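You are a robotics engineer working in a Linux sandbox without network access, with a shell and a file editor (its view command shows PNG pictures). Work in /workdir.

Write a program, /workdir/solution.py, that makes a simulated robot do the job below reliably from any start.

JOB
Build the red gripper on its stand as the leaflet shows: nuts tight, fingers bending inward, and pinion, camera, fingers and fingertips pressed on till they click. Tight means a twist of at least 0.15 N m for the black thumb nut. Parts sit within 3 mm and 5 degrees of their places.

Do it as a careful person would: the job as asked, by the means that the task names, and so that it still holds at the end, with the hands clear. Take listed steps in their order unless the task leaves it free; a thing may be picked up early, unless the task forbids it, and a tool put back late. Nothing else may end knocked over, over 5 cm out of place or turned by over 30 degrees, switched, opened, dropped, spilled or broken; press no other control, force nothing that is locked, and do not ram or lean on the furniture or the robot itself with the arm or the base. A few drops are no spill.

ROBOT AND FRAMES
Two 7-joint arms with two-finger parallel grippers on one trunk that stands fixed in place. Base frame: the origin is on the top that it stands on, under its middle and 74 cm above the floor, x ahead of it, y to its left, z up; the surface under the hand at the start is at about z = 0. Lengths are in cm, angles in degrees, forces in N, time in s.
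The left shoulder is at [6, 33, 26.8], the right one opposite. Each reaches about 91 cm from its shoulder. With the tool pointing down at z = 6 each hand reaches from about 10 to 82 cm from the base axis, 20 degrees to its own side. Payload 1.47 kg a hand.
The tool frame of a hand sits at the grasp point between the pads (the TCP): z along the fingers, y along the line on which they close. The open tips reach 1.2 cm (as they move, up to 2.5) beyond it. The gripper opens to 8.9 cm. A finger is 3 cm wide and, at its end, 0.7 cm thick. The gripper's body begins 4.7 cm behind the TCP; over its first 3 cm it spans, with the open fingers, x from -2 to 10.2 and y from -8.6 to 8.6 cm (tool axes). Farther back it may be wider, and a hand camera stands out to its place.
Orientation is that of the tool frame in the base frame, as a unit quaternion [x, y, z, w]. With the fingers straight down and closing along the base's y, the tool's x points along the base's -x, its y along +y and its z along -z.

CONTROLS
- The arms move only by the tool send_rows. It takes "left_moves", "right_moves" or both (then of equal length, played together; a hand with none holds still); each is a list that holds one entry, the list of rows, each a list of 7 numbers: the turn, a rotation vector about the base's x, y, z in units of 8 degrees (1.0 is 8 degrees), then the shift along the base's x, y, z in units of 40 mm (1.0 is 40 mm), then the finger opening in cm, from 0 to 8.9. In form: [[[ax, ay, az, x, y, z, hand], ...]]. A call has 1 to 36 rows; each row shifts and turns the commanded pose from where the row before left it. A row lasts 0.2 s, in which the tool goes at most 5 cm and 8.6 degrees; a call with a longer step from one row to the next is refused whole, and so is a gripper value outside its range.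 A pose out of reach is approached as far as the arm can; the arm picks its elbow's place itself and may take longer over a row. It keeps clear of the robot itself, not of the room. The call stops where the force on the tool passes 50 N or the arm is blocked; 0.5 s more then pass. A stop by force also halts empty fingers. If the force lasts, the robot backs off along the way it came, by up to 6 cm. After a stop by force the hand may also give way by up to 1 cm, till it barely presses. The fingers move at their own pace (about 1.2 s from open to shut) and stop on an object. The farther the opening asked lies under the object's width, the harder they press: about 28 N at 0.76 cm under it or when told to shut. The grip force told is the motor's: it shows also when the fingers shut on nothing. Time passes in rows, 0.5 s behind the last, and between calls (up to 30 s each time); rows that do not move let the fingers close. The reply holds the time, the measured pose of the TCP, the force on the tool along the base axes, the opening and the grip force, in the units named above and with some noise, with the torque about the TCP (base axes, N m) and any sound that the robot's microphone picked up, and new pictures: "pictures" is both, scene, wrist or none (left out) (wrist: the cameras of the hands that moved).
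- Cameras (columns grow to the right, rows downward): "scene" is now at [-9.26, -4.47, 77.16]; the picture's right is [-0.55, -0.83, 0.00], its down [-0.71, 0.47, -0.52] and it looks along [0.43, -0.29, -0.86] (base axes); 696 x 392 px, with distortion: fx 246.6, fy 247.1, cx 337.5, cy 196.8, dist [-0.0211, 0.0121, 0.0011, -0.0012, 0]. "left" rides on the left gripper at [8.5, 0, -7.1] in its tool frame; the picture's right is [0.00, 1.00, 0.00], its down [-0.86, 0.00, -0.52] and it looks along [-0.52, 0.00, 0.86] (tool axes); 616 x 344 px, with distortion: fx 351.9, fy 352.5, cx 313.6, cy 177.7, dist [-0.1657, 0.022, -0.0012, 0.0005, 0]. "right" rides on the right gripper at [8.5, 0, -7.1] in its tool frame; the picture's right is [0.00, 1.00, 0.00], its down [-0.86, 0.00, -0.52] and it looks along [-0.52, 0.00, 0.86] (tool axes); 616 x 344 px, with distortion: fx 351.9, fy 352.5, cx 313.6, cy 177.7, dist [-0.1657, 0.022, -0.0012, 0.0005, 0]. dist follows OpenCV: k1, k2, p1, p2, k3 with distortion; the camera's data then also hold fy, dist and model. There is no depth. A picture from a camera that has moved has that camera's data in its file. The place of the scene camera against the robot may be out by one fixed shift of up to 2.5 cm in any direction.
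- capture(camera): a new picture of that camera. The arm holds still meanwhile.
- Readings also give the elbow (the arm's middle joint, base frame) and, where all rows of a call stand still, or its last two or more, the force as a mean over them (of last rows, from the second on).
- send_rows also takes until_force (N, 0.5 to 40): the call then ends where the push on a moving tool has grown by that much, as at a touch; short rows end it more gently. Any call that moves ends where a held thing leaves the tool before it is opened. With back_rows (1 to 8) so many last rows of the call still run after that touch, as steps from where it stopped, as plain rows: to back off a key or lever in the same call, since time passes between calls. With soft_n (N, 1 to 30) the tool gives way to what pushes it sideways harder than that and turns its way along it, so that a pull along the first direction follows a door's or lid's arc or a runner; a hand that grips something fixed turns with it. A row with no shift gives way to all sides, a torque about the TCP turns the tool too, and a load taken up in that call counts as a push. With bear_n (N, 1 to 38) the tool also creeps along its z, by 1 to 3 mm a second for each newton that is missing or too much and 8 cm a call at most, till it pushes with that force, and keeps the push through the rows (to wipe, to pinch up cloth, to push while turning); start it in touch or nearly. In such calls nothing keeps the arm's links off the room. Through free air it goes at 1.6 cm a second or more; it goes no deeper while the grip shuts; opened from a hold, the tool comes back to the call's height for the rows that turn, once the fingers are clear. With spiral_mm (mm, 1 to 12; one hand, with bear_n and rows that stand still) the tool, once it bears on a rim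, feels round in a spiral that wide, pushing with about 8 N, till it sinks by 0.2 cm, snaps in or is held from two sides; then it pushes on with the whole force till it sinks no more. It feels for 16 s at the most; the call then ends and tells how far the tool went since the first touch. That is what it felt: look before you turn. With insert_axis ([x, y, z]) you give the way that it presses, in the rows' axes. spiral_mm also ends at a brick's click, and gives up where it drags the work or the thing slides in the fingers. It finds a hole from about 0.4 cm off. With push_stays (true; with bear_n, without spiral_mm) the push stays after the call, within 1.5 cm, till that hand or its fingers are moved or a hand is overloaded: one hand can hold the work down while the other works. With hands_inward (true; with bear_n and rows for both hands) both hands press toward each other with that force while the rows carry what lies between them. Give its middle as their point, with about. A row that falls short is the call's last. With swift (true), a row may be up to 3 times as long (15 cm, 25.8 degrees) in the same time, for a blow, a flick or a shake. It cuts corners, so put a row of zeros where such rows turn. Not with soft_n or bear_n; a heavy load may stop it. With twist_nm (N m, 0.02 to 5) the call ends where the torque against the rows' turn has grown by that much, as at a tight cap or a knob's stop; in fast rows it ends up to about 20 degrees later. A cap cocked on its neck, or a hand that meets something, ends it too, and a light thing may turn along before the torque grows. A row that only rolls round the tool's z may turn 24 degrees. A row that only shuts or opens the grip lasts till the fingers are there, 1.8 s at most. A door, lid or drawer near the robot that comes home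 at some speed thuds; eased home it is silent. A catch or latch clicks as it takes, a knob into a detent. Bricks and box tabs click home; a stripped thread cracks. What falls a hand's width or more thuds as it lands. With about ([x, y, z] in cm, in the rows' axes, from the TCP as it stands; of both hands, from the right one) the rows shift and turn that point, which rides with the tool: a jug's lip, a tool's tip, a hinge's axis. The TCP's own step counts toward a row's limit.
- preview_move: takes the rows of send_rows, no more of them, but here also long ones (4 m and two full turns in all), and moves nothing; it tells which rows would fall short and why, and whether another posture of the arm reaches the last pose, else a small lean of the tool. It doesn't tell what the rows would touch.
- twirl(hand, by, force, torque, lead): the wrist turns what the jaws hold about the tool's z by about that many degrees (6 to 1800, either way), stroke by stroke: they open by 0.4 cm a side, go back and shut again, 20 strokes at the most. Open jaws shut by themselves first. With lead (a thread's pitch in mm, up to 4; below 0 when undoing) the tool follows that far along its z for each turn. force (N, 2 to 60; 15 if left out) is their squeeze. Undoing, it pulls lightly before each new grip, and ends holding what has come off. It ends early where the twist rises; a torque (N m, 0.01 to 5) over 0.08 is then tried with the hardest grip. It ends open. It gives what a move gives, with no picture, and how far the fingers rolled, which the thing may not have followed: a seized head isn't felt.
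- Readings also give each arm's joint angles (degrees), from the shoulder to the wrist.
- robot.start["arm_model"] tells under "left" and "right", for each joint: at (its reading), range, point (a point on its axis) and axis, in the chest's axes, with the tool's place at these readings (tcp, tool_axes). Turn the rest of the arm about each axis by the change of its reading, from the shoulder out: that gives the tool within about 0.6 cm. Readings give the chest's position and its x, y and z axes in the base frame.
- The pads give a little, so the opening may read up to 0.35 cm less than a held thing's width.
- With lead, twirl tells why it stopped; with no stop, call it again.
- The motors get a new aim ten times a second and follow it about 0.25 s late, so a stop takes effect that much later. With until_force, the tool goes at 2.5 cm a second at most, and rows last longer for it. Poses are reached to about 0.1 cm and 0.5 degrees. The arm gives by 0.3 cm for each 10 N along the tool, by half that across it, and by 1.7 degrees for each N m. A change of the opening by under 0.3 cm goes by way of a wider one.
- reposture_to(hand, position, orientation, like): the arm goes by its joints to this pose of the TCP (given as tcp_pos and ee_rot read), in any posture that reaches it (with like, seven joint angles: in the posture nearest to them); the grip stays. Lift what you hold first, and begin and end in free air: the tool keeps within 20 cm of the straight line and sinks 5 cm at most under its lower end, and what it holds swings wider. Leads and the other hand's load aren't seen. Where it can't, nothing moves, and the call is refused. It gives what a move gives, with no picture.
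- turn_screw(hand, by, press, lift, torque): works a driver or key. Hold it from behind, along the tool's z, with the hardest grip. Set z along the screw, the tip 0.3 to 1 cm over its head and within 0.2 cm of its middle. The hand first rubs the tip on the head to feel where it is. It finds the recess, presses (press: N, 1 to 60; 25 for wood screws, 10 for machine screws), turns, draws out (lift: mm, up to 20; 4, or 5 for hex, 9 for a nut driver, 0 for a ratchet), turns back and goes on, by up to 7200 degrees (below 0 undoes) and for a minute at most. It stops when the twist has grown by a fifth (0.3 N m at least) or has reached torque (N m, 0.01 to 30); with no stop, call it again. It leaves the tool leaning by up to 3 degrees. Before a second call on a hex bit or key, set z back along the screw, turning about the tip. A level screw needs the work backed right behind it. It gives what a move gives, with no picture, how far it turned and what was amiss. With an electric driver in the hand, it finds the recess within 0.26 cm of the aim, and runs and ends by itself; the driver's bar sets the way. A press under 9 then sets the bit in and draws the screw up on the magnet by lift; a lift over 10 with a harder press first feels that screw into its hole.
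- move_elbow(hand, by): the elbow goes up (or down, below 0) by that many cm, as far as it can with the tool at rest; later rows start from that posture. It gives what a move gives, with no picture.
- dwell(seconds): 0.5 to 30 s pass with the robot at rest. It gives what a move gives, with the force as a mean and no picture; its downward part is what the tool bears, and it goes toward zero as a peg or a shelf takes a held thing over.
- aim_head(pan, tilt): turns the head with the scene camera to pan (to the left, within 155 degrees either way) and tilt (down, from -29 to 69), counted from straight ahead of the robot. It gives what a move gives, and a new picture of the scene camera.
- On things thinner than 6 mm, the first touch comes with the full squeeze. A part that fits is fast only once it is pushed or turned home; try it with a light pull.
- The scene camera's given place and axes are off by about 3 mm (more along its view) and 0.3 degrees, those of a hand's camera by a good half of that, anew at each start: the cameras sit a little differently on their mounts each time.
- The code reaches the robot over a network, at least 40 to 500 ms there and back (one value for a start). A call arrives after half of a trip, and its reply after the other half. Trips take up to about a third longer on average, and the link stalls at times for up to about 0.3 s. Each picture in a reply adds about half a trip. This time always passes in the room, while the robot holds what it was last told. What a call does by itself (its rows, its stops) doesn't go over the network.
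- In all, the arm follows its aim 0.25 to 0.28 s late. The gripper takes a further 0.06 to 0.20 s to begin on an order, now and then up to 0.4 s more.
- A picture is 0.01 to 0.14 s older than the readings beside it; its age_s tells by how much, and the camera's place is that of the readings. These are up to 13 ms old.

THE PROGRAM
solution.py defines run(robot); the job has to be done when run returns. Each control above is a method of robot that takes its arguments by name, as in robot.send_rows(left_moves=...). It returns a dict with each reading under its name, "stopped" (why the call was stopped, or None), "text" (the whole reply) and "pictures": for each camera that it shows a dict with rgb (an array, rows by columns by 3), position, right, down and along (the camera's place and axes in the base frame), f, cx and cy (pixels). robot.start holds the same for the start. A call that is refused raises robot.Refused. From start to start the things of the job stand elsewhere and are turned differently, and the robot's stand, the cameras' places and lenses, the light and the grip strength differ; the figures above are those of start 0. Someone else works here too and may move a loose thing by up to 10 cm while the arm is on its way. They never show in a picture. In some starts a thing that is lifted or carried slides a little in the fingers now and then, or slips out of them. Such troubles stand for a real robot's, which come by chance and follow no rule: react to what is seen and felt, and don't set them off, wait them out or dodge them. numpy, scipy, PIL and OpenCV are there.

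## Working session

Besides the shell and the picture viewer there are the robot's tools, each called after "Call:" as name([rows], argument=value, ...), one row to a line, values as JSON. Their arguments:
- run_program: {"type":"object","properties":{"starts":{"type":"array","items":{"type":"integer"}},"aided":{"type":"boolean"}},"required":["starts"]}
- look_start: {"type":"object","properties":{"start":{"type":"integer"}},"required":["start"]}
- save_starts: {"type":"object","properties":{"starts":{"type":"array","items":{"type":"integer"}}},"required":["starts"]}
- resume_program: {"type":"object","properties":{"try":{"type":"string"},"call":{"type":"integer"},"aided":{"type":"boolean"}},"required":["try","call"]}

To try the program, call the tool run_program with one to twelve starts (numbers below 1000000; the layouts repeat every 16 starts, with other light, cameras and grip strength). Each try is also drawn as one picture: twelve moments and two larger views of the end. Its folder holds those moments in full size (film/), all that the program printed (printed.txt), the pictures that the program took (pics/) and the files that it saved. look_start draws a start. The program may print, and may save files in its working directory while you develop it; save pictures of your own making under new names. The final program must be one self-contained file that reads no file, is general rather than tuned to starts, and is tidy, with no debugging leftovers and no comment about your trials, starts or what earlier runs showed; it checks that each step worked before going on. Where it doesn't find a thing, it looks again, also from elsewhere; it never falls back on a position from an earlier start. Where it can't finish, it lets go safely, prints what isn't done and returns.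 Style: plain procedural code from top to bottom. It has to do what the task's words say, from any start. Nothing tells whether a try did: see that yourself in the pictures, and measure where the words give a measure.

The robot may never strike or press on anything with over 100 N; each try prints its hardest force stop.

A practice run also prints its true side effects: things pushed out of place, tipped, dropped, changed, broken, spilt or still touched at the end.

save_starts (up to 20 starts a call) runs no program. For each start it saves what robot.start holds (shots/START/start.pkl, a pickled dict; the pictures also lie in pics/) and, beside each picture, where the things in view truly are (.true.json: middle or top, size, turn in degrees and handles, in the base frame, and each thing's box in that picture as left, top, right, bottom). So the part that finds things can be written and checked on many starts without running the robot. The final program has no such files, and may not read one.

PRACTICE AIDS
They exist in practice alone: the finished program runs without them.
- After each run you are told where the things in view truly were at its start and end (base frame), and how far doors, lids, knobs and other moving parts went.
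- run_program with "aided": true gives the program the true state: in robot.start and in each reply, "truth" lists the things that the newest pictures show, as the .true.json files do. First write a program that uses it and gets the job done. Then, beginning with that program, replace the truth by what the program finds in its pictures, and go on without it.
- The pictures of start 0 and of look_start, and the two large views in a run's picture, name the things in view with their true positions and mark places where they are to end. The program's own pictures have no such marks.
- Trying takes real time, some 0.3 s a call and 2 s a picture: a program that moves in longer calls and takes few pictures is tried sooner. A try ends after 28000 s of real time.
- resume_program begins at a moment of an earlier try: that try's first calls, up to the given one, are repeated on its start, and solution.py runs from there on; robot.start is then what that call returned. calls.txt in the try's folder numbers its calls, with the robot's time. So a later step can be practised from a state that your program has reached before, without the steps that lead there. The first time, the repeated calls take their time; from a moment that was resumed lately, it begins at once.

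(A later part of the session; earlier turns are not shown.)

View /workdir/runs/038_start242/film.png

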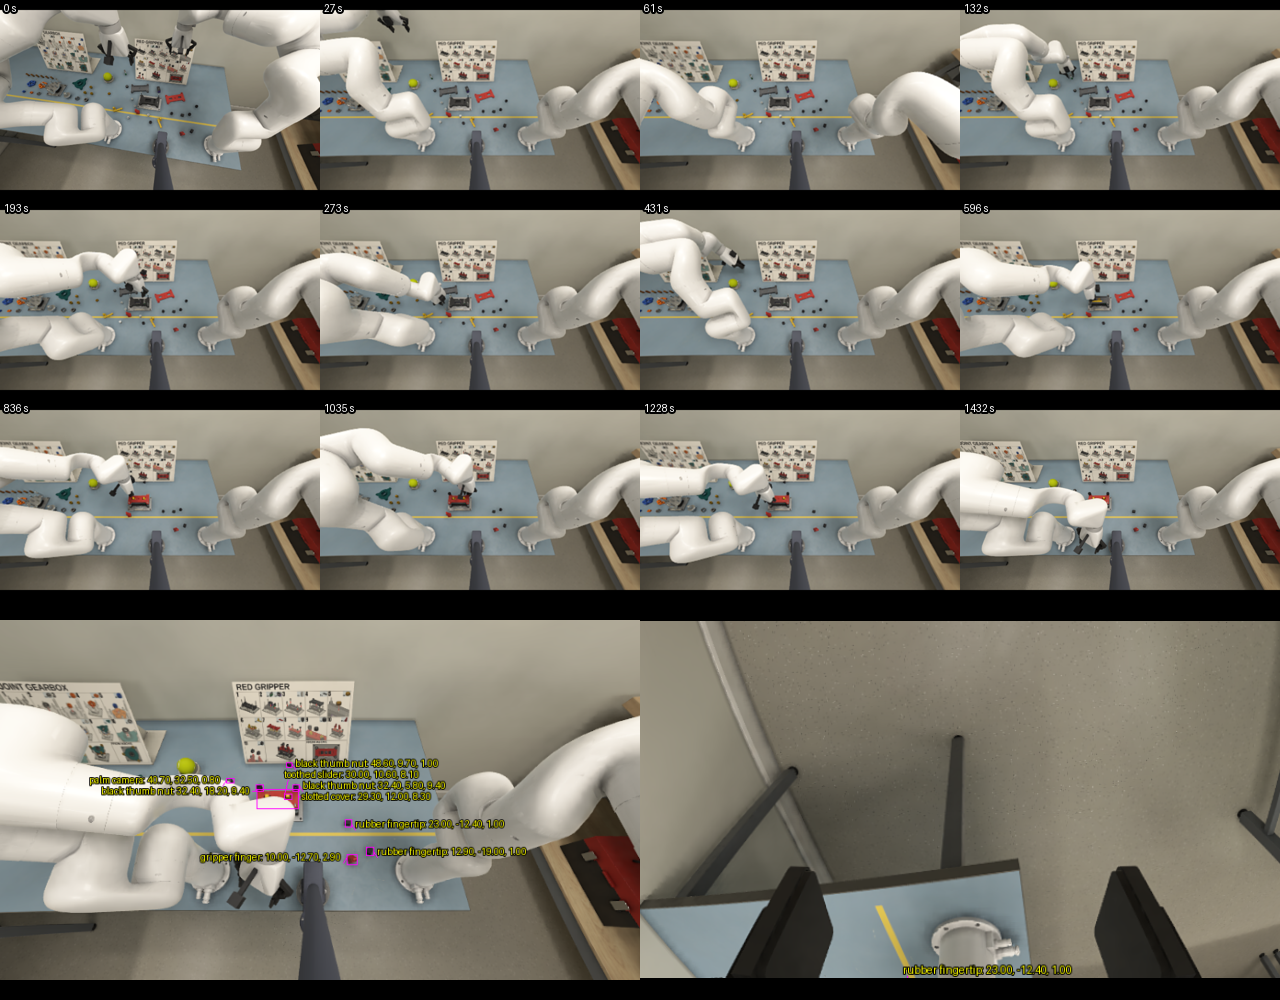

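```bash
cd /workdir && wc -l src/*.py && cp -r src /tmp/src_v13 && cat src/90_run.py src/50_bench.py
```

```text
   138 src/10_geom.py
    78 src/20_models.py
   125 src/30_edges.py
   171 src/40_kin.py
    93 src/45_move.py
   142 src/47_travel.py
    97 src/50_bench.py
   451 src/55_find.py
   316 src/60_grasp.py
   214 src/61_astray.py
   113 src/62_search.py
   631 src/65_work.py
    81 src/90_run.py
  2650 total


# ---------------------------------------------------------------- the job

def new_world(robot):
    w = SimpleNamespace(robot=robot, read=dict(robot.start), arm_model=robot.start["arm_model"],
                        chest=np.array(robot.start["chest position"]), fixed=[obstacle(solid) for solid in trunk_solids()],
                        things=[], clutter=[], ground=np.zeros(GRID.shape[:2], np.int8), stripe=np.inf, stand=None,
                        held=None, busy=None, favoured=None, rest={}, calibrated=set(), correction={hand: np.eye(4) for hand in OTHER},
                        grip={hand: WIDE for hand in OTHER}, offsets={hand: [np.zeros(3)] for hand in OTHER}, heard="",
                        before=[], hints=[], looked=[], refuted=[], shunned=[], tipped=set(), dropped=set(), missing=[], wanted=[])
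    w.aim = {hand: tool(w, hand) for hand in OTHER}
    return w


def look_over_bench(w):
    find_bench(w)
    cells = bench_cells(w)
    w.clutter = [obstacle(box(-300, 300, w.bounds[1, 1] - 38, 400, 0, 27), w.bench)]
    views = list(sweep(w, 33, cells[carry(inverse(w.bench), cells)[:, 1] < w.bounds[1, 1] - 12]))
    learn_bench(w, views)
    find_leaflets(w, views)
    pose = find_stand(w, views)
    if pose is None:
        return False
    w.stand = add_thing(w, dict(kind="stand", pose=pose, built=True))
    for view in views:
        notice(w, view)
    return True


def build(w, steps):
    """Takes the leaflet's steps in their order, as far as they work."""
    for step in steps:
        if not step.get("built"):
            checkpoint(w, steps, [other is step for other in steps].index(True))
            w.before, w.looked, w.shunned, w.heard, w.favoured = [], [], [], "", None
            w.wanted = [other["kind"] for other in steps if not other.get("built")]
            try:
                done = mount(w, step)
            except w.robot.Refused as refusal:
                print("The robot refused a move:", refusal)
                done = False
            if not done:
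                return
            if len(candidates(w, step["kind"])) >= w.wanted.count(step["kind"]) - 1:
                w.hints = [(kind, place) for kind, place in w.hints if kind != step["kind"]]


def stand_back(w, steps):
    """Puts down what a hand may still hold and takes the arm away from the work."""
    if holding(w) and not set_down(w, next(step for step in steps if not step.get("built"))) and holding(w):
        hand = w.held["hand"]
        glide(w, hand, raised(w.aim[hand], -w.aim[hand][2, 3]), until_force=5)
        set_grip(w, hand, w.held["opening"] + 1)
        glide(w, hand, raised(w.aim[hand], 10))
        w.held = None
    if w.busy:
        park(w, w.busy)


def report(steps):
    missing = [step["kind"] for step in steps if not step.get("built")]
    loose = [step["kind"] for step in steps if step.get("built") and not step.get("fast")]
    if missing:
        print("Not done: these parts are not on the stand:", ", ".join(missing))
    if loose:
        print("Not done: these parts may not be tight, clicked in or fully down:", ", ".join(loose))
    if not missing and not loose:
        print("The gripper is built.")


def run(robot):
    w = new_world(robot)
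    if not look_over_bench(w):
        print("Not done: the gripper's stand wasn't found, so nothing was built.")
        return
    steps = leaflet_steps(w.stand)
    build(w, steps)
    stand_back(w, steps)
    report(steps)
# ---------------------------------------------------------------- the bench, the wall and the leaflets

def shades(rgb, blur):
    """Brightness and two colour differences, all as logarithms."""
    red, green, blue = np.moveaxis(np.log(cv2.GaussianBlur(rgb.astype(np.float32), (0, 0), blur) + 8), -1, 0)
    return np.dstack([(red + green + blue) / 3, blue - red, green - (red + blue) / 2])


def find_bench(w):
    """The bench's frame (y toward the wall) and its bounds, from the head's camera."""
    pictures = [w.robot.start["pictures"]["scene"]]
    pictures += [order(w, "aim_head", pan=pan, tilt=62)["pictures"]["scene"] for pan in (60, -60, 0)]
    w.overviews = [overview(w, picture) for picture in pictures]
    grid = np.dstack([*np.mgrid[-70:131, -140:141], np.zeros((201, 281))])
    front = (norm(grid - [15, 0, 0]) < 25) & (grid[..., 0] > 3)
    spots = [project(view, grid) for view in w.overviews]
    seen = [in_picture(view, at) & (carry(inverse(view["pose"]), grid)[..., 2] > 20) for view, at in zip(w.overviews, spots)]
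    maps = [sample(shades(view["rgb"], 1.2), at) for view, at in zip(w.overviews, spots)]
    near = np.vstack([shade[front & inside] for shade, inside in zip(maps, seen)])
    colour = np.median(near[near[:, 1] > np.percentile(near[:, 1], 55)], axis=0)
    w.bench_shade = {None: colour}
    votes = sum(inside * np.where((np.abs(shade - colour) < [0.55, 0.11, 0.05]).all(-1), 1, -0.6)
                for shade, inside in zip(maps, seen))
    top = cv2.morphologyEx(np.uint8(votes > 0), cv2.MORPH_OPEN, np.ones((3, 3), np.uint8))
    labels, stats = cv2.connectedComponentsWithStats(cv2.dilate(top, np.ones((5, 5), np.uint8)))[1:3]
    points = grid[(top > 0) & (stats[labels, cv2.CC_STAT_AREA] > 500)]
    points = points + np.random.default_rng(0).uniform(-0.5, 0.5, points.shape)
    yaws = np.arange(-170, -10, 0.5)
    rows = [np.histogram(points @ frame(yaw=yaw)[:3, 1], np.arange(-200, 200))[0] for yaw in yaws]
    w.bench = frame(yaw=yaws[(np.diff(rows) ** 2).sum(1).argmax()])
    w.bounds = np.percentile(carry(inverse(w.bench), points)[:, :2], [0.15, 99.85], axis=0)
    w.fixed.append(obstacle(box(-300, 300, w.bounds[1, 1] - 2, 400, -10, 300), w.bench))


def on_bench(w, points, margin=0.0):
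    local = carry(inverse(w.bench), points)[..., :2]
    return ((local > w.bounds[0] + margin) & (local < w.bounds[1] - margin)).all(-1)


def clear_sight(w, view, points):
    """Which of these points the view shows, not hidden by the fingers, the robot or the leaflets."""
    local = carry(inverse(view["pose"]), points)
    shown = in_picture(view, pixels(view, local), 12) & (local[:, 2] > 3) & (np.abs(local[:, :2]).max(1) < 1.3 * local[:, 2])
    for planes, pose in view["blockers"]:
        back = inverse(pose)
        shown[shown] = ~hidden(planes, carry(back, local[shown]), back[:3, 3], 0.5)
    shown[shown] = ~hidden([thing["planes"] for thing in w.fixed], points[shown], view["pose"][:3, 3], 0.5)
    return shown


def viewpoints(w, hand, height, turns):
    """Free poses from which the hand's camera looks steeply down, with the arm's angles."""
    poses = np.array([frame(*SHOULDERS[hand], height, bearing) @ frame(radius, 0, 0, 180 + turn) @ DOWN @ nudge(turn=(0, 18, 0))
                      for bearing in range(-150, 151, 15) for radius in (26, 36, 46, 56, 66) for turn in turns])
    poses = poses[on_bench(w, poses[:, :3, 3], -12)]
    angles, spare = postures(w, hand, poses)
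    poses, angles = poses[spare > 4], angles[spare > 4]
    obstacles = surroundings(w)
    free = np.minimum(gaps(arm_balls(w, hand, angles)[1][:, 1:], obstacles), gaps(placed_balls(poses, hand_balls(WIDE)), obstacles)) > 2.5
    return list(zip(poses[free], angles[free]))


def outlooks(w, hand, height, cells, turns):
    """The hand's viewpoints at this height, each with those of the cells that it shows from above."""
    blank = dict(make_view(w.robot.start["pictures"][hand], np.eye(4)), blockers=[(finger_solids(WIDE), inverse(MOUNT))])
    options = []
    for pose, angles in viewpoints(w, hand, height, turns):
        eye = pose @ MOUNT
        steep = norm(cells[:, :2] - eye[:2, 3]) < 0.9 * eye[2, 3]
        steep[steep] = clear_sight(w, dict(blank, pose=eye), cells[steep])
        options.append((pose, angles, steep))
    return options


def sweep(w, height, cells, turns=(0, 80, -80), enough=8):
    """Looks down on these cells of the bench with both hands, while a view would show enough new ones; yields each view."""
    options = {hand: outlooks(w, hand, height, cells, turns) for hand in OTHER}
    wanted, hand = np.ones(len(cells), bool), w.busy or "left"
    own = {hand: (norm(cells[:, :2] - SHOULDERS[hand]) < norm(cells[:, :2] - SHOULDERS[OTHER[hand]]) + 10) for hand in OTHER}
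    for hand, share in ((hand, own[hand]), (OTHER[hand], True), (hand, True)):
        while options[hand]:
            gains = np.array([(steep & wanted & share).sum() for pose, angles, steep in options[hand]])
            effort = np.array([np.abs((angles - joints(w, hand)) * [1, 1, 1, 1, 1, 1, 0.5]).max() for pose, angles, steep in options[hand]])
            if gains.max() < enough:
                break
            pose, angles, steep = options[hand].pop((gains / (120 + effort) * (gains >= enough)).argmax())
            use_arm(w, hand)
            if travel(w, hand, pose, angles):
                wanted &= ~steep
                yield look(w, hand)


def bench_cells(w):
    """Points 3 cm apart all over that part of the bench which the arms can reach."""
    cells = np.dstack([*np.mgrid[-70:100:3, -110:111:3], np.full((57, 74), 1.0)]).reshape(-1, 3)
    reach = np.min([norm(cells[:, :2] - shoulder) for shoulder in SHOULDERS.values()], axis=0)
    return cells[on_bench(w, cells, 1) & (reach < 76) & (depth_in([thing["planes"] for thing in w.fixed], cells) > 1)]
```

```bash
cd /workdir && cat src/65_work.py
```

```text
# ---------------------------------------------------------------- measuring against the stand

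def built_blockers(w, skip=None):
    return [(SHAPES[thing["kind"]]["planes"], thing["pose"]) for thing in w.things if thing.get("built") and thing is not skip]


def shift_built(w, drift):
    """Moves the stand's known place, and all that is on it, to where this arm's camera has it."""
    drift = nudge(drift[:3, 3], turn_between(np.eye(4), drift))
    for thing in [thing for thing in w.things if thing.get("built") or thing.get("perched")]:
        thing["pose"] = drift @ thing["pose"]
        add_thing(w, thing)


def stack_top(w):
    return max(solid["high"][2] for thing in w.things if thing.get("built") for solid in thing["obstacles"])


def look_from(w, stance):
    """A picture from this stance with the fingers wide open, or None if the arm can't get there."""
    hand = stance["hand"]
    if not travel(w, hand, stance["pose"], stance["angles"]):
        return None
    if w.grip[hand] < WIDE:
        set_grip(w, hand, WIDE)
    return dict(look(w, hand), stance=stance)


def stand_views(w, hand):
    """Pictures of the stand from above, with the wrist rolled to three sides."""
    grips = [dict(pose=w.stand["pose"] @ frame(0, 0, stack_top(w) + 8, yaw) @ DOWN, width=WIDE, cost=0) for yaw in range(0, 360, 30)]
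    options = stances(w, hand, grips, rise=0, slack=0)
    rolls = () if not options else (-115, 0, 115) if joints(w, hand)[6] < 0 else (115, 0, -115)
    chosen = [min(options, key=lambda stance: abs(stance["angles"][6] - roll) + 10 * stance["cost"]) for roll in rolls]
    return [view for view in (look_from(w, stance) for stance in chosen) if view]


def calibrate(w, hand, views):
    """Finds how the hand's camera really sits, from its pictures of the stand."""
    place = lambda n, k: inverse(views[k]["told"] @ nudge(n[:3], n[3:6])) @ w.stand["pose"] @ frame(n[6], n[7], 0, n[8])
    numbers, support = fit([(view, STAND, built_blockers(w, w.stand)) for view in views], place, np.zeros(9),
                           [0.1] * 3 + [0.1] * 3 + [0.5, 0.5, 0.5], (12, 8, 5, 3, 2, 1.5, 1.5))
    log("calibrate", hand, len(views), numbers, support, w.stand["pose"][:3, 3])
    if len(views) > 1 and support > 0.4:
        w.correction[hand] = nudge(numbers[:3], numbers[3:6])
        w.calibrated.add(hand)
        shift_built(w, w.stand["pose"] @ frame(numbers[6], numbers[7], 0, numbers[8]) @ inverse(w.stand["pose"]))


def sight_stand(w, view):
    """Takes the stand's place from this view; False if the view doesn't bear it out."""
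    blockers, pose = built_blockers(w, w.stand), w.stand["pose"]
    if w.held:
        blockers.append((SHAPES[w.held["kind"]]["planes"], view["tool"] @ w.held["in_hand"]))
    level = frame(*pose[:2, 3], 0, yaw_of(pose))
    placed = lambda n: level @ nudge(n[:3], n[3:])
    numbers, support = fit([(view, STAND, blockers)], lambda n, k: inverse(view["pose"]) @ placed(n), np.zeros(6),
                           [0.2, 0.2, 0.02, 0.02, 0.02, 0.2], (6, 4, 2, 1.5, 1.5))
    log("  stand", placed(numbers)[:3, 3], numbers, support)
    if support > 0.35:
        shift_built(w, placed(numbers) @ inverse(pose))
    return support > 0.35


def sight_built(w, view, thing, spread, model=None):
    """Fits a part on the stand, with this much play along and about its own axes; returns the numbers and their support."""
    blockers, pose = built_blockers(w, thing), thing["pose"]
    if w.held:
        blockers.append((SHAPES[w.held["kind"]]["planes"], view["tool"] @ w.held["in_hand"]))
    scene, place = (view, model or SHAPES[thing["kind"]], blockers), lambda n, k: inverse(view["pose"]) @ pose @ frame(*n)
    alongs = (0, -0.2, 0.2, -0.4, 0.4) if thing["kind"] in SLIDING else (0, -0.13, 0.13) if model else (0,)
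    guesses = [np.array([along, aside, 0, 0.0]) for along in alongs for aside in (alongs if model else (0,))]
    numbers, support = max((fit([scene], place, guess, spread) for guess in guesses), key=lambda pair: pair[1] - 0.2 * abs(pair[0][0]))
    log("  built", thing["kind"], numbers, support)
    return numbers, support


def sight_load(w, view, spread, guess=np.zeros(6)):
    """Fits the held part; spread tells how far it may have moved along and about the base's axes as the hand has them."""
    pose = view["tool"] @ w.held["in_hand"]
    pivot = frame(*carry(pose, w.held["point"]), np.degrees(np.arctan2(-view["tool"][0, 1], view["tool"][1, 1])))
    placed = lambda n: pivot @ nudge(n[:3], n[3:]) @ inverse(pivot) @ pose
    numbers, support = fit([(view, SHAPES[w.held["kind"]], built_blockers(w))], lambda n, k: inverse(view["pose"]) @ placed(n),
                           guess, spread, (9, 6, 4, 3, 2, 1.5, 1.5))
    return inverse(view["tool"]) @ placed(numbers), numbers, support


def fix_load(w, view):
    """Notes exactly where the part is between the fingers, if this view shows it."""
    in_hand, _, support = sight_load(w, view, [0.3, 0.1, 1e-4, 1e-4, 1e-4, 1e-4 if w.held["kind"] in ROUND else 2])
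    log("  load", w.held["kind"], _, support)
    if support > 0.28:
        w.held.update(in_hand=in_hand, fixed=True)


def load_moved(w, view, step):
    """Whether the held part has slid or turned in the fingers; if so, notes how it lies in them now."""
    if not w.held["fixed"]:
        fix_load(w, view)
    numbers, support = sight_load(w, view, [0.3, 1e-3, 1e-3, 1e-3, 1e-3, 1e-3])[1:]
    log("  load", w.held["kind"], numbers, support)
    slid = abs(numbers[0]) > 0.22 + 0.05 * step["slides"]
    if not slid and support > 0.32:
        return False
    pitches = np.arange(-48, 49, 4 if w.held["width"] > 4.5 else 12)
    fits = [sight_load(w, view, [0.3, 1e-3, 0.15, 1e-3, 5, 1e-3], np.array([along, 0, up, 0, pitch, 0]))
            for along, up, pitch in product((0, -0.5, 0.5), (0, -0.5), pitches)]
    in_hand, numbers, best = max(fits, key=lambda found: found[2] - 0.001 * abs(found[1][4]) - 0.05 * norm(found[1][:3]))
    log("SLID", slid, numbers, best)
    if not slid and best < max(0.35, support + 0.15 + 0.05 * step["slides"]):
        return False
    w.held.update(in_hand=in_hand, slid=w.held["slid"] + 1)
    step["slides"] += 1
    return True


# ---------------------------------------------------------------- picking up and setting down

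def holding(w):
    """Whether a part is still between the fingers; where one has slipped out, notes the place."""
    if w.held and opening_of(w, w.held["hand"]) < w.held["opening"] - 0.4:
        log("LOST", w.held["kind"], tool(w, w.held["hand"])[:3, 3])
        kind, start, end = w.held["kind"], w.held["origin"], tool(w, w.held["hand"])[:3, 3]
        w.hints += [(kind, place * [1, 1, 0]) for place in np.linspace(end, start, 1 + int(norm((end - start)[:2]) / 9 + 0.5))[::-1]]
        w.dropped.add(kind)
        w.missing.append(kind)
        w.held, w.looked = None, []
    return w.held is not None


def open_for(w, stance):
    opening = min(WIDE, stance["width"] + stance["slack"] + 2 * np.clip(stance["room"] - 0.25, 0, 0.6))
    if not -0.4 < w.grip[stance["hand"]] - opening < 0.1:
        set_grip(w, stance["hand"], opening)


def hover(w, stance):
    hand = stance["hand"]
    use_arm(w, hand)
    if hand not in w.calibrated or len(w.before) < 2:
        views = stand_views(w, hand)
        w.before = views if len(w.before) < 2 else w.before
        if hand not in w.calibrated:
            calibrate(w, hand, views)
    if not step_clear(w, hand, stance["width"] + 2):
        step_out(w, hand)
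    open_for(w, stance)
    return travel(w, hand, stance["top"], stance["top_angles"])


def descend(w, stance, beyond=0.0, force=5):
    """Down along the stance's way in, till it is there or touches something; returns how far short it has stopped."""
    hand, top = stance["hand"], stance["top"]
    if norm(w.aim[hand][:3, 3] - top[:3, 3]) > 0.7 or norm(turn_between(w.aim[hand], top)) > 4:
        glide(w, hand, top)
    distances = [*np.linspace(stance["rise"], 0.9, int(min(stance["rise"] * 2, 26)))[1:], 0.5, 0.25, 0.08, 0]
    distances += list(np.arange(-0.1, -beyond, -0.1))
    play(w, hand, [backed(stance["pose"], distance, stance["plumb"]) for distance in distances], until_force=force)
    log("  down", bool(w.read["stopped"]), tool(w, hand)[:3, 3] - stance["pose"][:3, 3])
    return norm((tool(w, hand) - stance["pose"])[:3, 3])


def withdraw(w, stance):
    """Back along the stance's way in, from where the hand is."""
    hand = stance["hand"]
    left = max(1.0, norm(stance["top"][:3, 3] - w.aim[hand][:3, 3]))
    play(w, hand, [backed(w.aim[hand], share * left, stance["plumb"]) for share in eased(left, 1.6)])


def grasp(w, thing, stance, home):
    """From above the part: goes down, grips it and, unless it is home already, lifts it. False if it isn't in the hand then."""
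    hand, width, kind = stance["hand"], stance["width"], thing["kind"]
    open_for(w, stance)
    if descend(w, stance) < 0.45:
        opening = w.grip[hand]
        set_grip(w, hand, max(0, width - 1.5))
        log("  grip", opening_of(w, hand), w.read[hand + "_grasp_force"], w.read[hand + "_wrist_force"])
        if -0.45 < opening_of(w, hand) - width < 0.3:
            view = look(w, hand)
            moved, point = view["tool"] @ inverse(stance["pose"]), carry(thing["pose"], stance["point"])
            gripped = frame(*carry(moved, point)[:2], 0, yaw_of(moved)) @ frame(*-point[:2]) @ thing["pose"]
            w.held = dict(kind=kind, hand=hand, width=width, opening=opening_of(w, hand), point=stance["point"], origin=point,
                          in_hand=inverse(view["tool"]) @ gripped, fixed=False, slid=0)
            fix_load(w, view)
            forget(w, thing)
        else:
            set_grip(w, hand, opening)
    if w.held and home:
        w.held["home"] = stance
        return True
    if w.held and on_stand(w, thing):
        glide(w, hand, raised(w.aim[hand], stance["rise"]), 0.5, until_force=15)
        if not holding(w) or not w.read["stopped"]:
            return holding(w)
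        set_grip(w, hand, opening)
        w.held = None
    if not w.held:
        w.shunned.append((hand, stance["top_angles"]))
        if thing.get("perched"):
            lose(w, thing)
    withdraw(w, stance)
    return holding(w)


def let_go(w, stance):
    hand = stance["hand"]
    set_grip(w, hand, w.held["opening"] + np.clip(0.45 + 2 * (stance["room"] - 0.1), 0.55, 1.1))
    w.held = None
    withdraw(w, stance)


def free_spots(w, hand):
    """Places on the bench with much room around them that are handy for this arm."""
    cells = GRID[::4, ::4].reshape(-1, 3)
    room = cv2.distanceTransform(np.uint8(w.ground < 0), cv2.DIST_L2, 5)[::4, ::4].ravel() / 2 + 2
    for height in (0.5, 9):
        room = np.minimum(room, gaps(np.c_[cells + [0, 0, height], np.zeros(len(cells))][:, None], surroundings(w), 11.0))
    far = {side: norm(cells[:, :2] - SHOULDERS[side]) for side in OTHER}
    score = (room - 0.05 * norm(cells - w.stand["pose"][:3, 3]) - 0.3 * np.maximum(0, np.abs(far[hand] - 42) - 14)
             - 0.05 * np.maximum(0, far[OTHER[hand]] - 60) - 99 * ~on_bench(w, cells, 8)
             - 2 * (np.abs(carry(inverse(w.bench), cells)[:, 1] - w.stripe) < 4))
    for _ in range(6):
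        spot = cells[score.argmax()]
        if room[score.argmax()] > 0.5 * np.ptp(SHAPES[w.held["kind"]]["corners"], axis=0).max() + 1.5:
            yield spot, score.max()
        score[norm(cells - spot) < 8] = -999


def set_down(w, step):
    """Puts the held part on the bench, as upright as may be, where it is easy to take again.

    A part that has to tip as it is let go is looked for afresh."""
    hand, kind, in_hand = w.held["hand"], w.held["kind"], w.held["in_hand"]
    way = setting(kind, in_hand, w.held["width"]) or setting(kind, in_hand, w.held["width"], 1.5)
    if way is None:
        return False
    rest, grip = way[:2]
    places = [(frame(*spot[:2], 0, yaw) @ frame(*-middle_of(kind, rest)[:2]), score)
              for spot, score in free_spots(w, hand) for yaw in range(0, 360, 30)]
    options = stances(w, hand, [dict(pose=place @ grip, width=w.held["width"], cost=-score / 2, part=place @ rest)
                                for place, score in places], plumb=0.9)[:16:2]
    for stance in options:
        again = plan_pick(w, step, dict(kind=kind, pose=stance["part"]))
        stance["total"] = stance["cost"] + (again["total"] if again else 99)
        if again and (again["direct"] or again["tilt"] < tilt_of(rest) - 30):
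            stance["total"] -= 20
            break
    for stance in sorted(options, key=lambda stance: stance.get("total", 99))[:4]:
        log("set down", kind, stance["part"][:3, 3], tilt_of(rest), way[2], stance["angles"], stance["cost"], stance.get("total"))
        if holding(w) and travel(w, hand, stance["top"], stance["top_angles"]) and holding(w):
            if load_moved(w, look(w, hand), step):
                return set_down(w, step)
            if descend(w, stance, 0.45) < 1.2 and holding(w):
                let_go(w, stance)
                step.update(moves=step["moves"] + 1, laid=stance["pose"] @ in_hand if kind == "pinion" else stance["part"])
                part = add_thing(w, dict(kind=kind, pose=stance["part"], score=1.3, scores={kind: 1.3}, merit=0.9, sharpness=0))
                if way[2] > tilt_of(rest) + 5:
                    w.dropped.add(kind)
                    lose(w, part)
                w.refuted = [thing for thing in w.refuted if apart(thing, part) > 5]
                return True
            withdraw(w, stance)
    return False


def doubt(thing):
    thing.update(score=thing["score"] - 0.3, merit=thing["merit"] - 0.5)


def lies_home(step, thing):
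    """Whether a dropped part has fallen into its own place."""
    if not thing.get("perched") or thing["kind"] != step["kind"] or "base" not in step:
        return False
    offset = inverse(goal_of(step)) @ thing["pose"]
    return (tilt_of(offset) < 7 and norm(offset[:2, 3]) < 0.25 and offset[2, 3] < step["depth"] - 0.2
            and abs(wrap(yaw_of(offset), period_of(step["kind"]))) < 6)


def sight_perched(w, view, thing):
    """Corrects the place of a dropped part by a view from above it; False if the view doesn't bear it out."""
    sight_stand(w, view)
    pose, support = fit_standing([view], SHAPES[thing["kind"]], thing["pose"], built_blockers(w), (0.15, 0.15, 1), (5, 3, 2, 1.5))
    log("  perched", (pose - thing["pose"])[:2, 3], support)
    if support > 0.35:
        thing["pose"] = pose
        add_thing(w, thing)
    return support > 0.25


def pick_up(w, step, thing, stance):
    """Looks at the part from above it and takes it in about this stance; returns the exact one, or None if that failed."""
    hand, kind = stance["hand"], thing["kind"]
    log("fetch", kind, hand, thing["pose"][:2, 3], tilt_of(thing["pose"]), thing["score"], stance["key"], stance["angles"], stance["direct"], stance["total"], stance["room"])
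    if not hover(w, stance):
< truncated lines 297-326 >
...ushed", tool(w, hand)[:3, 3] - stance["pose"][:3, 3], w.read["stopped"])
            thing["pose"] = nudge(0.93 * (tool(w, hand) - stance["pose"])[:3, 3] * [1, 1, 0]) @ thing["pose"]
            add_thing(w, thing).update(merit=0.9, sharpness=0)
        w.shunned.append((hand, stance["top_angles"]))
        withdraw(w, stance)


def make_room(w, step, thing):
    """For a part that can't be gripped where it lies: pushes it out, or puts a neighbour aside. False if neither would help."""
    things, distance = w.things, lambda other: norm(other["pose"][:2, 3] - thing["pose"][:2, 3])
    near = sorted([other for other in loose_things(w) if other["kind"] in PINCHES and 0 < distance(other) < 14], key=distance)
    for count in range(len(near) + 1):
        w.things = [other for other in things if all(other is not gone for gone in near[:count])]
        stance = count and plan_pick(w, step, thing) or plan_push(w, step, thing)
        w.things = things
        if stance and not count:
            push_out(w, thing, stance)
            return True
        if stance:
            errand = dict(kind=near[count - 1]["kind"], costs={tier: {} for tier in range(len(TIERS))}, moves=0, slides=0)
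            stance = plan_pick(w, errand, near[count - 1])
            if stance and pick_up(w, errand, near[count - 1], stance):
                set_down(w, errand)
            return stance is not None
    return False


def fetch(w, step):
    """Finds a part for this step and takes it in a grip with which it can be put in."""
    kind, tried = step["kind"], np.zeros((0, 2))
    for _ in range(50):
        if w.missing or not candidates(w, kind):
            look_for(w, w.missing.pop() if w.missing else kind)
        if not candidates(w, kind) and w.favoured != kind:
            think_again(w, kind)
        if w.held or step["moves"] > 15 or not candidates(w, kind):
            return False
        thing = candidates(w, kind)[0]
        if kind in w.dropped and not thing.get("inspected") and (thing.get("perched") or kind in END_MARKS or tilt_of(thing["pose"]) > 8):
            inspect(w, step, thing)
            continue
        thing["pose"] = same_end_up(kind, thing["pose"], step.get("laid", np.eye(4)))
        stance, tried = plan_pick(w, step, thing), np.vstack([tried, thing["pose"][:2, 3]])
        stubborn = (norm(tried - tried[-1]) < 1.5).sum() % 4 == 0
        if (stubborn or not stance) and thing["sharpness"] > 11 and thing["score"] > 0.95 and make_room(w, step, thing):
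            continue
        if not stance:
            log("no pick", kind, thing["pose"][:2, 3])
            doubt(thing)
            continue
        stance = pick_up(w, step, thing, stance)
        if stance and (stance["direct"] or not set_down(w, step)) and holding(w):
            return True
    return False


# ---------------------------------------------------------------- putting in

def seat_for(w, step, pose):
    """The tool's pose when the held part is in its place, with the part turned as little as may be from this pose."""
    goal = goal_of(step)
    turn = yaw_of(pose) - yaw_of(goal)
    return goal @ frame(yaw=turn - wrap(turn, period_of(step["kind"]))) @ inverse(w.held["in_hand"])


def bring(w, step):
    """Carries the held part to above its place; returns the stance, or None."""
    hand, kind = w.held["hand"], step["kind"]
    yaws = range(0, 360, 15 if kind in ROUND else 180 if kind in TWO_WAY else 360)
    grips = [dict(pose=goal_of(step) @ frame(z=0.15, yaw=yaw) @ inverse(w.held["in_hand"]), width=w.held["width"]) for yaw in yaws]
    for grip in grips:
        eye = (grip["pose"] @ MOUNT)[:2, 3]
        grip["cost"] = -(w.stand["pose"][:2, 3] - grip["pose"][:2, 3]) @ (grip["pose"][:2, 3] - eye) / 150
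    rise = stack_top(w) + 2.5 - goal_of(step)[2, 3]
    for stance in (stances(w, hand, grips, rise=rise, slack=0.7) or stances(w, hand, grips, rise=rise, slack=0.3))[:4]:
        log("bring", stance["top"][:3, 3], stance["angles"], stance["cost"], stance["room"])
        if travel(w, hand, stance["top"], stance["top_angles"]):
            return stance
        if not holding(w):
            return None
    for costs in step["costs"].values() if not w.held["slid"] else ():
        costs.update({key: cost + 8 for key, cost in costs.items() if key[0] == hand})
    return None


def sight_seat(w, step, bases=()):
    """The tool's pose with the held part in its place, from one picture of both; None if the part has slid or slipped out."""
    if not holding(w):
        return None
    view = look(w, w.held["hand"])
    sight_stand(w, view)
    for base in bases:
        spread = [0.12, 0.08, 1e-4, 1e-4 if base["kind"] in ("servo", "pinion") else 0.3]
        numbers, support = sight_built(w, view, base, spread, GUIDES.get(base["kind"]))
        if support > 0.35:
            base["pose"] = base["pose"] @ frame(*numbers)
    return None if load_moved(w, view, step) else seat_for(w, step, view["tool"] @ w.held["in_hand"])


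def line_up(w, step):
    """Sets the held part just over its place; returns the tool's pose for that place, or None."""
    seat = sight_seat(w, step, [base for base in (step["base"], step.get("beside")) if base and base is not w.stand])
    if seat is None:
        return None
    hand, goal = w.held["hand"], raised(seat, step["depth"] + 0.5)
    if not jump(w, hand, goal, postures(w, hand, goal, seed=joints(w, hand))[0][0]):
        glide(w, hand, goal, 1.0, until_force=5)
    return sight_seat(w, step)


def sink(w, step, seat, height, force):
    """From this height over the seat straight down, slowly at the rim and the bottom, till the push has grown by force.

    Returns how high over the seat the part has stopped."""
    hand, heights = w.held["hand"], [height, height]
    while heights[-1] > -0.3 - force / 25 and len(heights) < 36:
        at_rim = heights[-1] > step["depth"] - 0.25
        heights.append(heights[-1] - (0.05 if at_rim and force < 3 else 0.1 if at_rim or heights[-1] < 0.9 else 0.4))
    play(w, hand, [raised(seat, height) for height in heights], until_force=force)
    log("  sink", force, tool(w, hand)[:3, 3] - seat[:3, 3], w.read[hand + "_wrist_force"], w.read[hand + "_torque"], bool(w.read["stopped"]), w.heard)
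    return tool(w, hand)[2, 3] - seat[2, 3]


def push_on(w, step, left, force):
    """Goes on down from where the part is, this high over its seat, with more force."""
    return sink(w, step, raised(tool(w, w.held["hand"]), -left), left, force)


def lower_in(w, step, seat):
    """Lowers the held part into its place, feeling for the way in; returns how high over the seat it has stopped."""
    hand, depth, kind = w.held["hand"], step["depth"], step["kind"]
    if kind == "slider":
        for aside in (0, -0.04, 0.04, 0, -0.08, 0.08, -0.12, 0.12):
            left = sink(w, step, nudge(aside * goal_of(step)[:3, 1]) @ seat, depth + 0.25, 2)
            if left < depth - 0.2 or not holding(w):
                return push_on(w, step, left, 6) if left > 0.2 and holding(w) else left
    left = sink(w, step, seat, depth + 0.4, 4)
    if left > step["slack"] and holding(w) and "snap" not in w.heard:
        play(w, hand, [w.aim[hand]] * 2, bear_n=10, spiral_mm=3, insert_axis=[0, 0, -1])
        left = tool(w, hand)[2, 3] - seat[2, 3]
        log("  spiral", tool(w, hand)[:3, 3] - seat[:3, 3], w.heard, extra(w.read)[0])
    if kind in CLICKING and left <= step["slack"] and holding(w) and "snap" not in w.heard:
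        left = push_on(w, step, left, 12)
    return left


def insert(w, step):
    """Lines the held part up and lowers it into its place. False if it has slid or slipped out, or won't go in."""
    for _ in range(2):
        seat = line_up(w, step)
        if seat is None:
            return False
        hand, w.heard = w.held["hand"], ""
        left = lower_in(w, step, seat)
        if left <= step["slack"] or "snap" in w.heard or not holding(w):
            return holding(w)
        if load_moved(w, look(w, hand), step):
            pose = tool(w, hand) @ w.held["in_hand"]
            return tilt_of(pose) < 4 and norm((pose - goal_of(step))[:3, 3]) < step["slack"]
        glide(w, hand, raised(w.aim[hand], step["depth"] + 2.5 - left), 1.0)
    return False


def push_home(w, step):
    """Pushes a part that has fallen into its place the rest of the way; False if it won't go."""
    hand = w.held["hand"]
    left = (tool(w, hand) - seat_for(w, step, tool(w, hand) @ w.held["in_hand"]))[2, 3]
    left = push_on(w, step, max(left, 0), 12 if step["kind"] in CLICKING else 4)
    return (left <= step["slack"] or "snap" in w.heard) and holding(w)


def on_axis(in_hand):
    """Whether a roll of the wrist would turn the held part about its own axis."""
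    return norm(in_hand[:2, 3]) < 0.18 and norm(in_hand[:2, 2]) < 0.05


def screw_on(w, step):
    """Turns the nut down till it is tight; False if the twist never rose far enough.

    The pads begin to slip at about the first of the twists, so the later, smaller ones only have to confirm it."""
    hand, rolled = w.held["hand"], 0
    level = seat_for(w, step, tool(w, hand) @ w.held["in_hand"])[2, 3]
    for torque in NUT_TORQUES:
        reply = order(w, "twirl", hand=hand, by=1800, force=15, torque=torque, lead=0.8)
        log("  twirl", tool(w, hand)[:3, 3], level, extra(reply))
        w.aim[hand], w.grip[hand], reason = tool(w, hand), opening_of(w, hand), reply["stopped"] or ""
        twists = [torque] if "torque asked" in reason else re.findall(r"([\d.]+) N m", reason)
        rolled += reply.get("fingers rolled", 0)
        if rolled > 1500 and any(float(twist) >= min(NUT_TORQUES) for twist in twists):
            return True
        if abs(w.aim[hand][2, 3] - level) > 0.35 and w.grip[hand] > w.held["width"] + 0.4:
            glide(w, hand, raised(w.aim[hand], level + 0.1 - w.aim[hand][2, 3]), 0.5, until_force=5)
    return False


def astray(w, step, pose):
    """The shift along the rails by which a part at this pose lies off its place."""
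    rails = w.stand["pose"][:3, 0]
    return rails * (rails @ (pose - place_of(step))[:3, 3])


def slide_home(w, step):
    """Slides the held part, with the slider that it is fixed to, along the rails to its place."""
    hand = w.held["hand"]
    off = lambda: astray(w, step, tool(w, hand) @ w.held["in_hand"])
    for _ in range(4):
        log("  astray", off(), w.read[hand + "_wrist_force"])
        if norm(off()) < 0.08:
            break
        glide(w, hand, nudge(-off()) @ w.aim[hand], 0.1, until_force=10)
    shift, base = off() - astray(w, step, goal_of(step)), step["base"]
    while base["kind"] in SLIDING:
        base["pose"] = nudge(shift) @ base["pose"]
        base = add_thing(w, base)["base"]


def press_home(w, step, hand):
    """Presses on the top of a mounted part with the shut fingers."""
    corners = SHAPES[step["kind"]]["corners"]
    top = carry(step["pose"], corners[corners[:, 2] > corners[:, 2].max() - 0.01].mean(0))
    grips = [dict(pose=frame(*top, yaw) @ DOWN @ nudge(turn=(0, lean, 0)) @ frame(1.4 * np.sign(lean), 0, -tip_reach(0)),
                  width=0, cost=abs(lean) / 5) for yaw in range(0, 360, 30) for lean in (0, 15, -15)]
    for stance in stances(w, hand, grips, step, rise=4, slack=0)[:3]:
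        set_grip(w, hand, 0)
        if travel(w, hand, stance["top"], stance["top_angles"]):
            descend(w, stance, 0.85, 20)
            log("  pressed", w.heard)
            withdraw(w, stance)
            return


def seated(w, step, hand):
    """Whether a picture shows the part in its place; notes exactly where it is."""
    view = look(w, hand)
    step.update(pose=goal_of(step), built=True)
    add_thing(w, step)
    sight_stand(w, view)
    numbers, support = sight_built(w, view, step, [0.1, 0.1, 1e-4, 1e-4 if step["kind"] in ROUND else 1])
    if support > 0.4:
        step["pose"] = step["pose"] @ frame(*numbers)
    return support > (0.5 if step["kind"] in ("deck", "slider", "cover") else 0.25)


def take_again(w, step, stance, held):
    """Takes hold of a part on the stand again, in the grip that brought it; False if the hand can't get there."""
    hand = stance["hand"]
    shift = nudge((step["pose"] - stance["pose"] @ held["in_hand"])[:3, 3] * [1, 1, 0])
    stance.update(pose=shift @ stance["pose"], top=shift @ stance["top"])
    open_for(w, stance)
    if not travel(w, hand, stance["top"], stance["top_angles"]):
        return False
    if descend(w, stance) > 0.6:
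        withdraw(w, stance)
        return False
    set_grip(w, hand, max(0, held["width"] - 1.5))
    lies = inverse(tool(w, hand)) @ step["pose"]
    w.held = dict(held, in_hand=nudge((lies - held["in_hand"])[:3, 3] * [1, 0, 1]) @ held["in_hand"])
    return True


def fasten(w, step, stance):
    """Tightens or presses home the part that the hand has put in, lets go and looks at it; False if it had to come off.

    A pinion that has been dropped and then doesn't click is taken to be upside down."""
    hand, kind, held = stance["hand"], step["kind"], w.held
    tight = kind == "nut" and screw_on(w, step)
    if kind in SLIDING[1:] and "snap" in w.heard:
        slide_home(w, step)
    let_go(w, stance)
    in_place = seated(w, step, hand)
    if kind in CLICKING and "snap" not in w.heard:
        press_home(w, step, hand)
        in_place = seated(w, step, hand)
    for _ in range(3):
        if kind == "fingertip" and in_place and norm(astray(w, step, step["pose"])) > 0.17 and take_again(w, step, stance, held):
            log("  again")
            slide_home(w, step)
            let_go(w, stance)
            in_place = seated(w, step, hand)
    step["fast"] = tight if kind == "nut" else "snap" in w.heard if kind in CLICKING else in_place
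    log("  fastened", step["fast"], in_place)
    if step["fast"] or in_place and kind not in CLICKING or step["removals"] > 3 or not take_again(w, step, stance, held):
        return True
    if kind == "pinion" and kind in w.dropped:
        w.held["in_hand"] = turned_over(kind, w.held["in_hand"])
    step.update(built=False, removals=step["removals"] + 1)
    forget(w, step)
    return False


def mount(w, step):
    """Does one step of the leaflet, over again where the part slides, slips out or won't go in."""
    for _ in range(14):
        if not holding(w) and not fetch(w, step):
            return False
        slid, home = w.held["slid"], w.held.pop("home", None)
        stance = home or bring(w, step)
        if stance and (push_home(w, step) if home else insert(w, step)) and fasten(w, step, stance):
            return True
        if stance and norm((tool(w, stance["hand"]) - stance["top"])[:2, 3]) < 2:
            withdraw(w, dict(stance, top=raised(stance["top"], 2)))
        if holding(w) and slid < w.held["slid"] < 3 and (step["kind"] != "nut" or on_axis(w.held["in_hand"])):
            continue
        if holding(w) and not set_down(w, step) and holding(w):
            return False
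    return False
```

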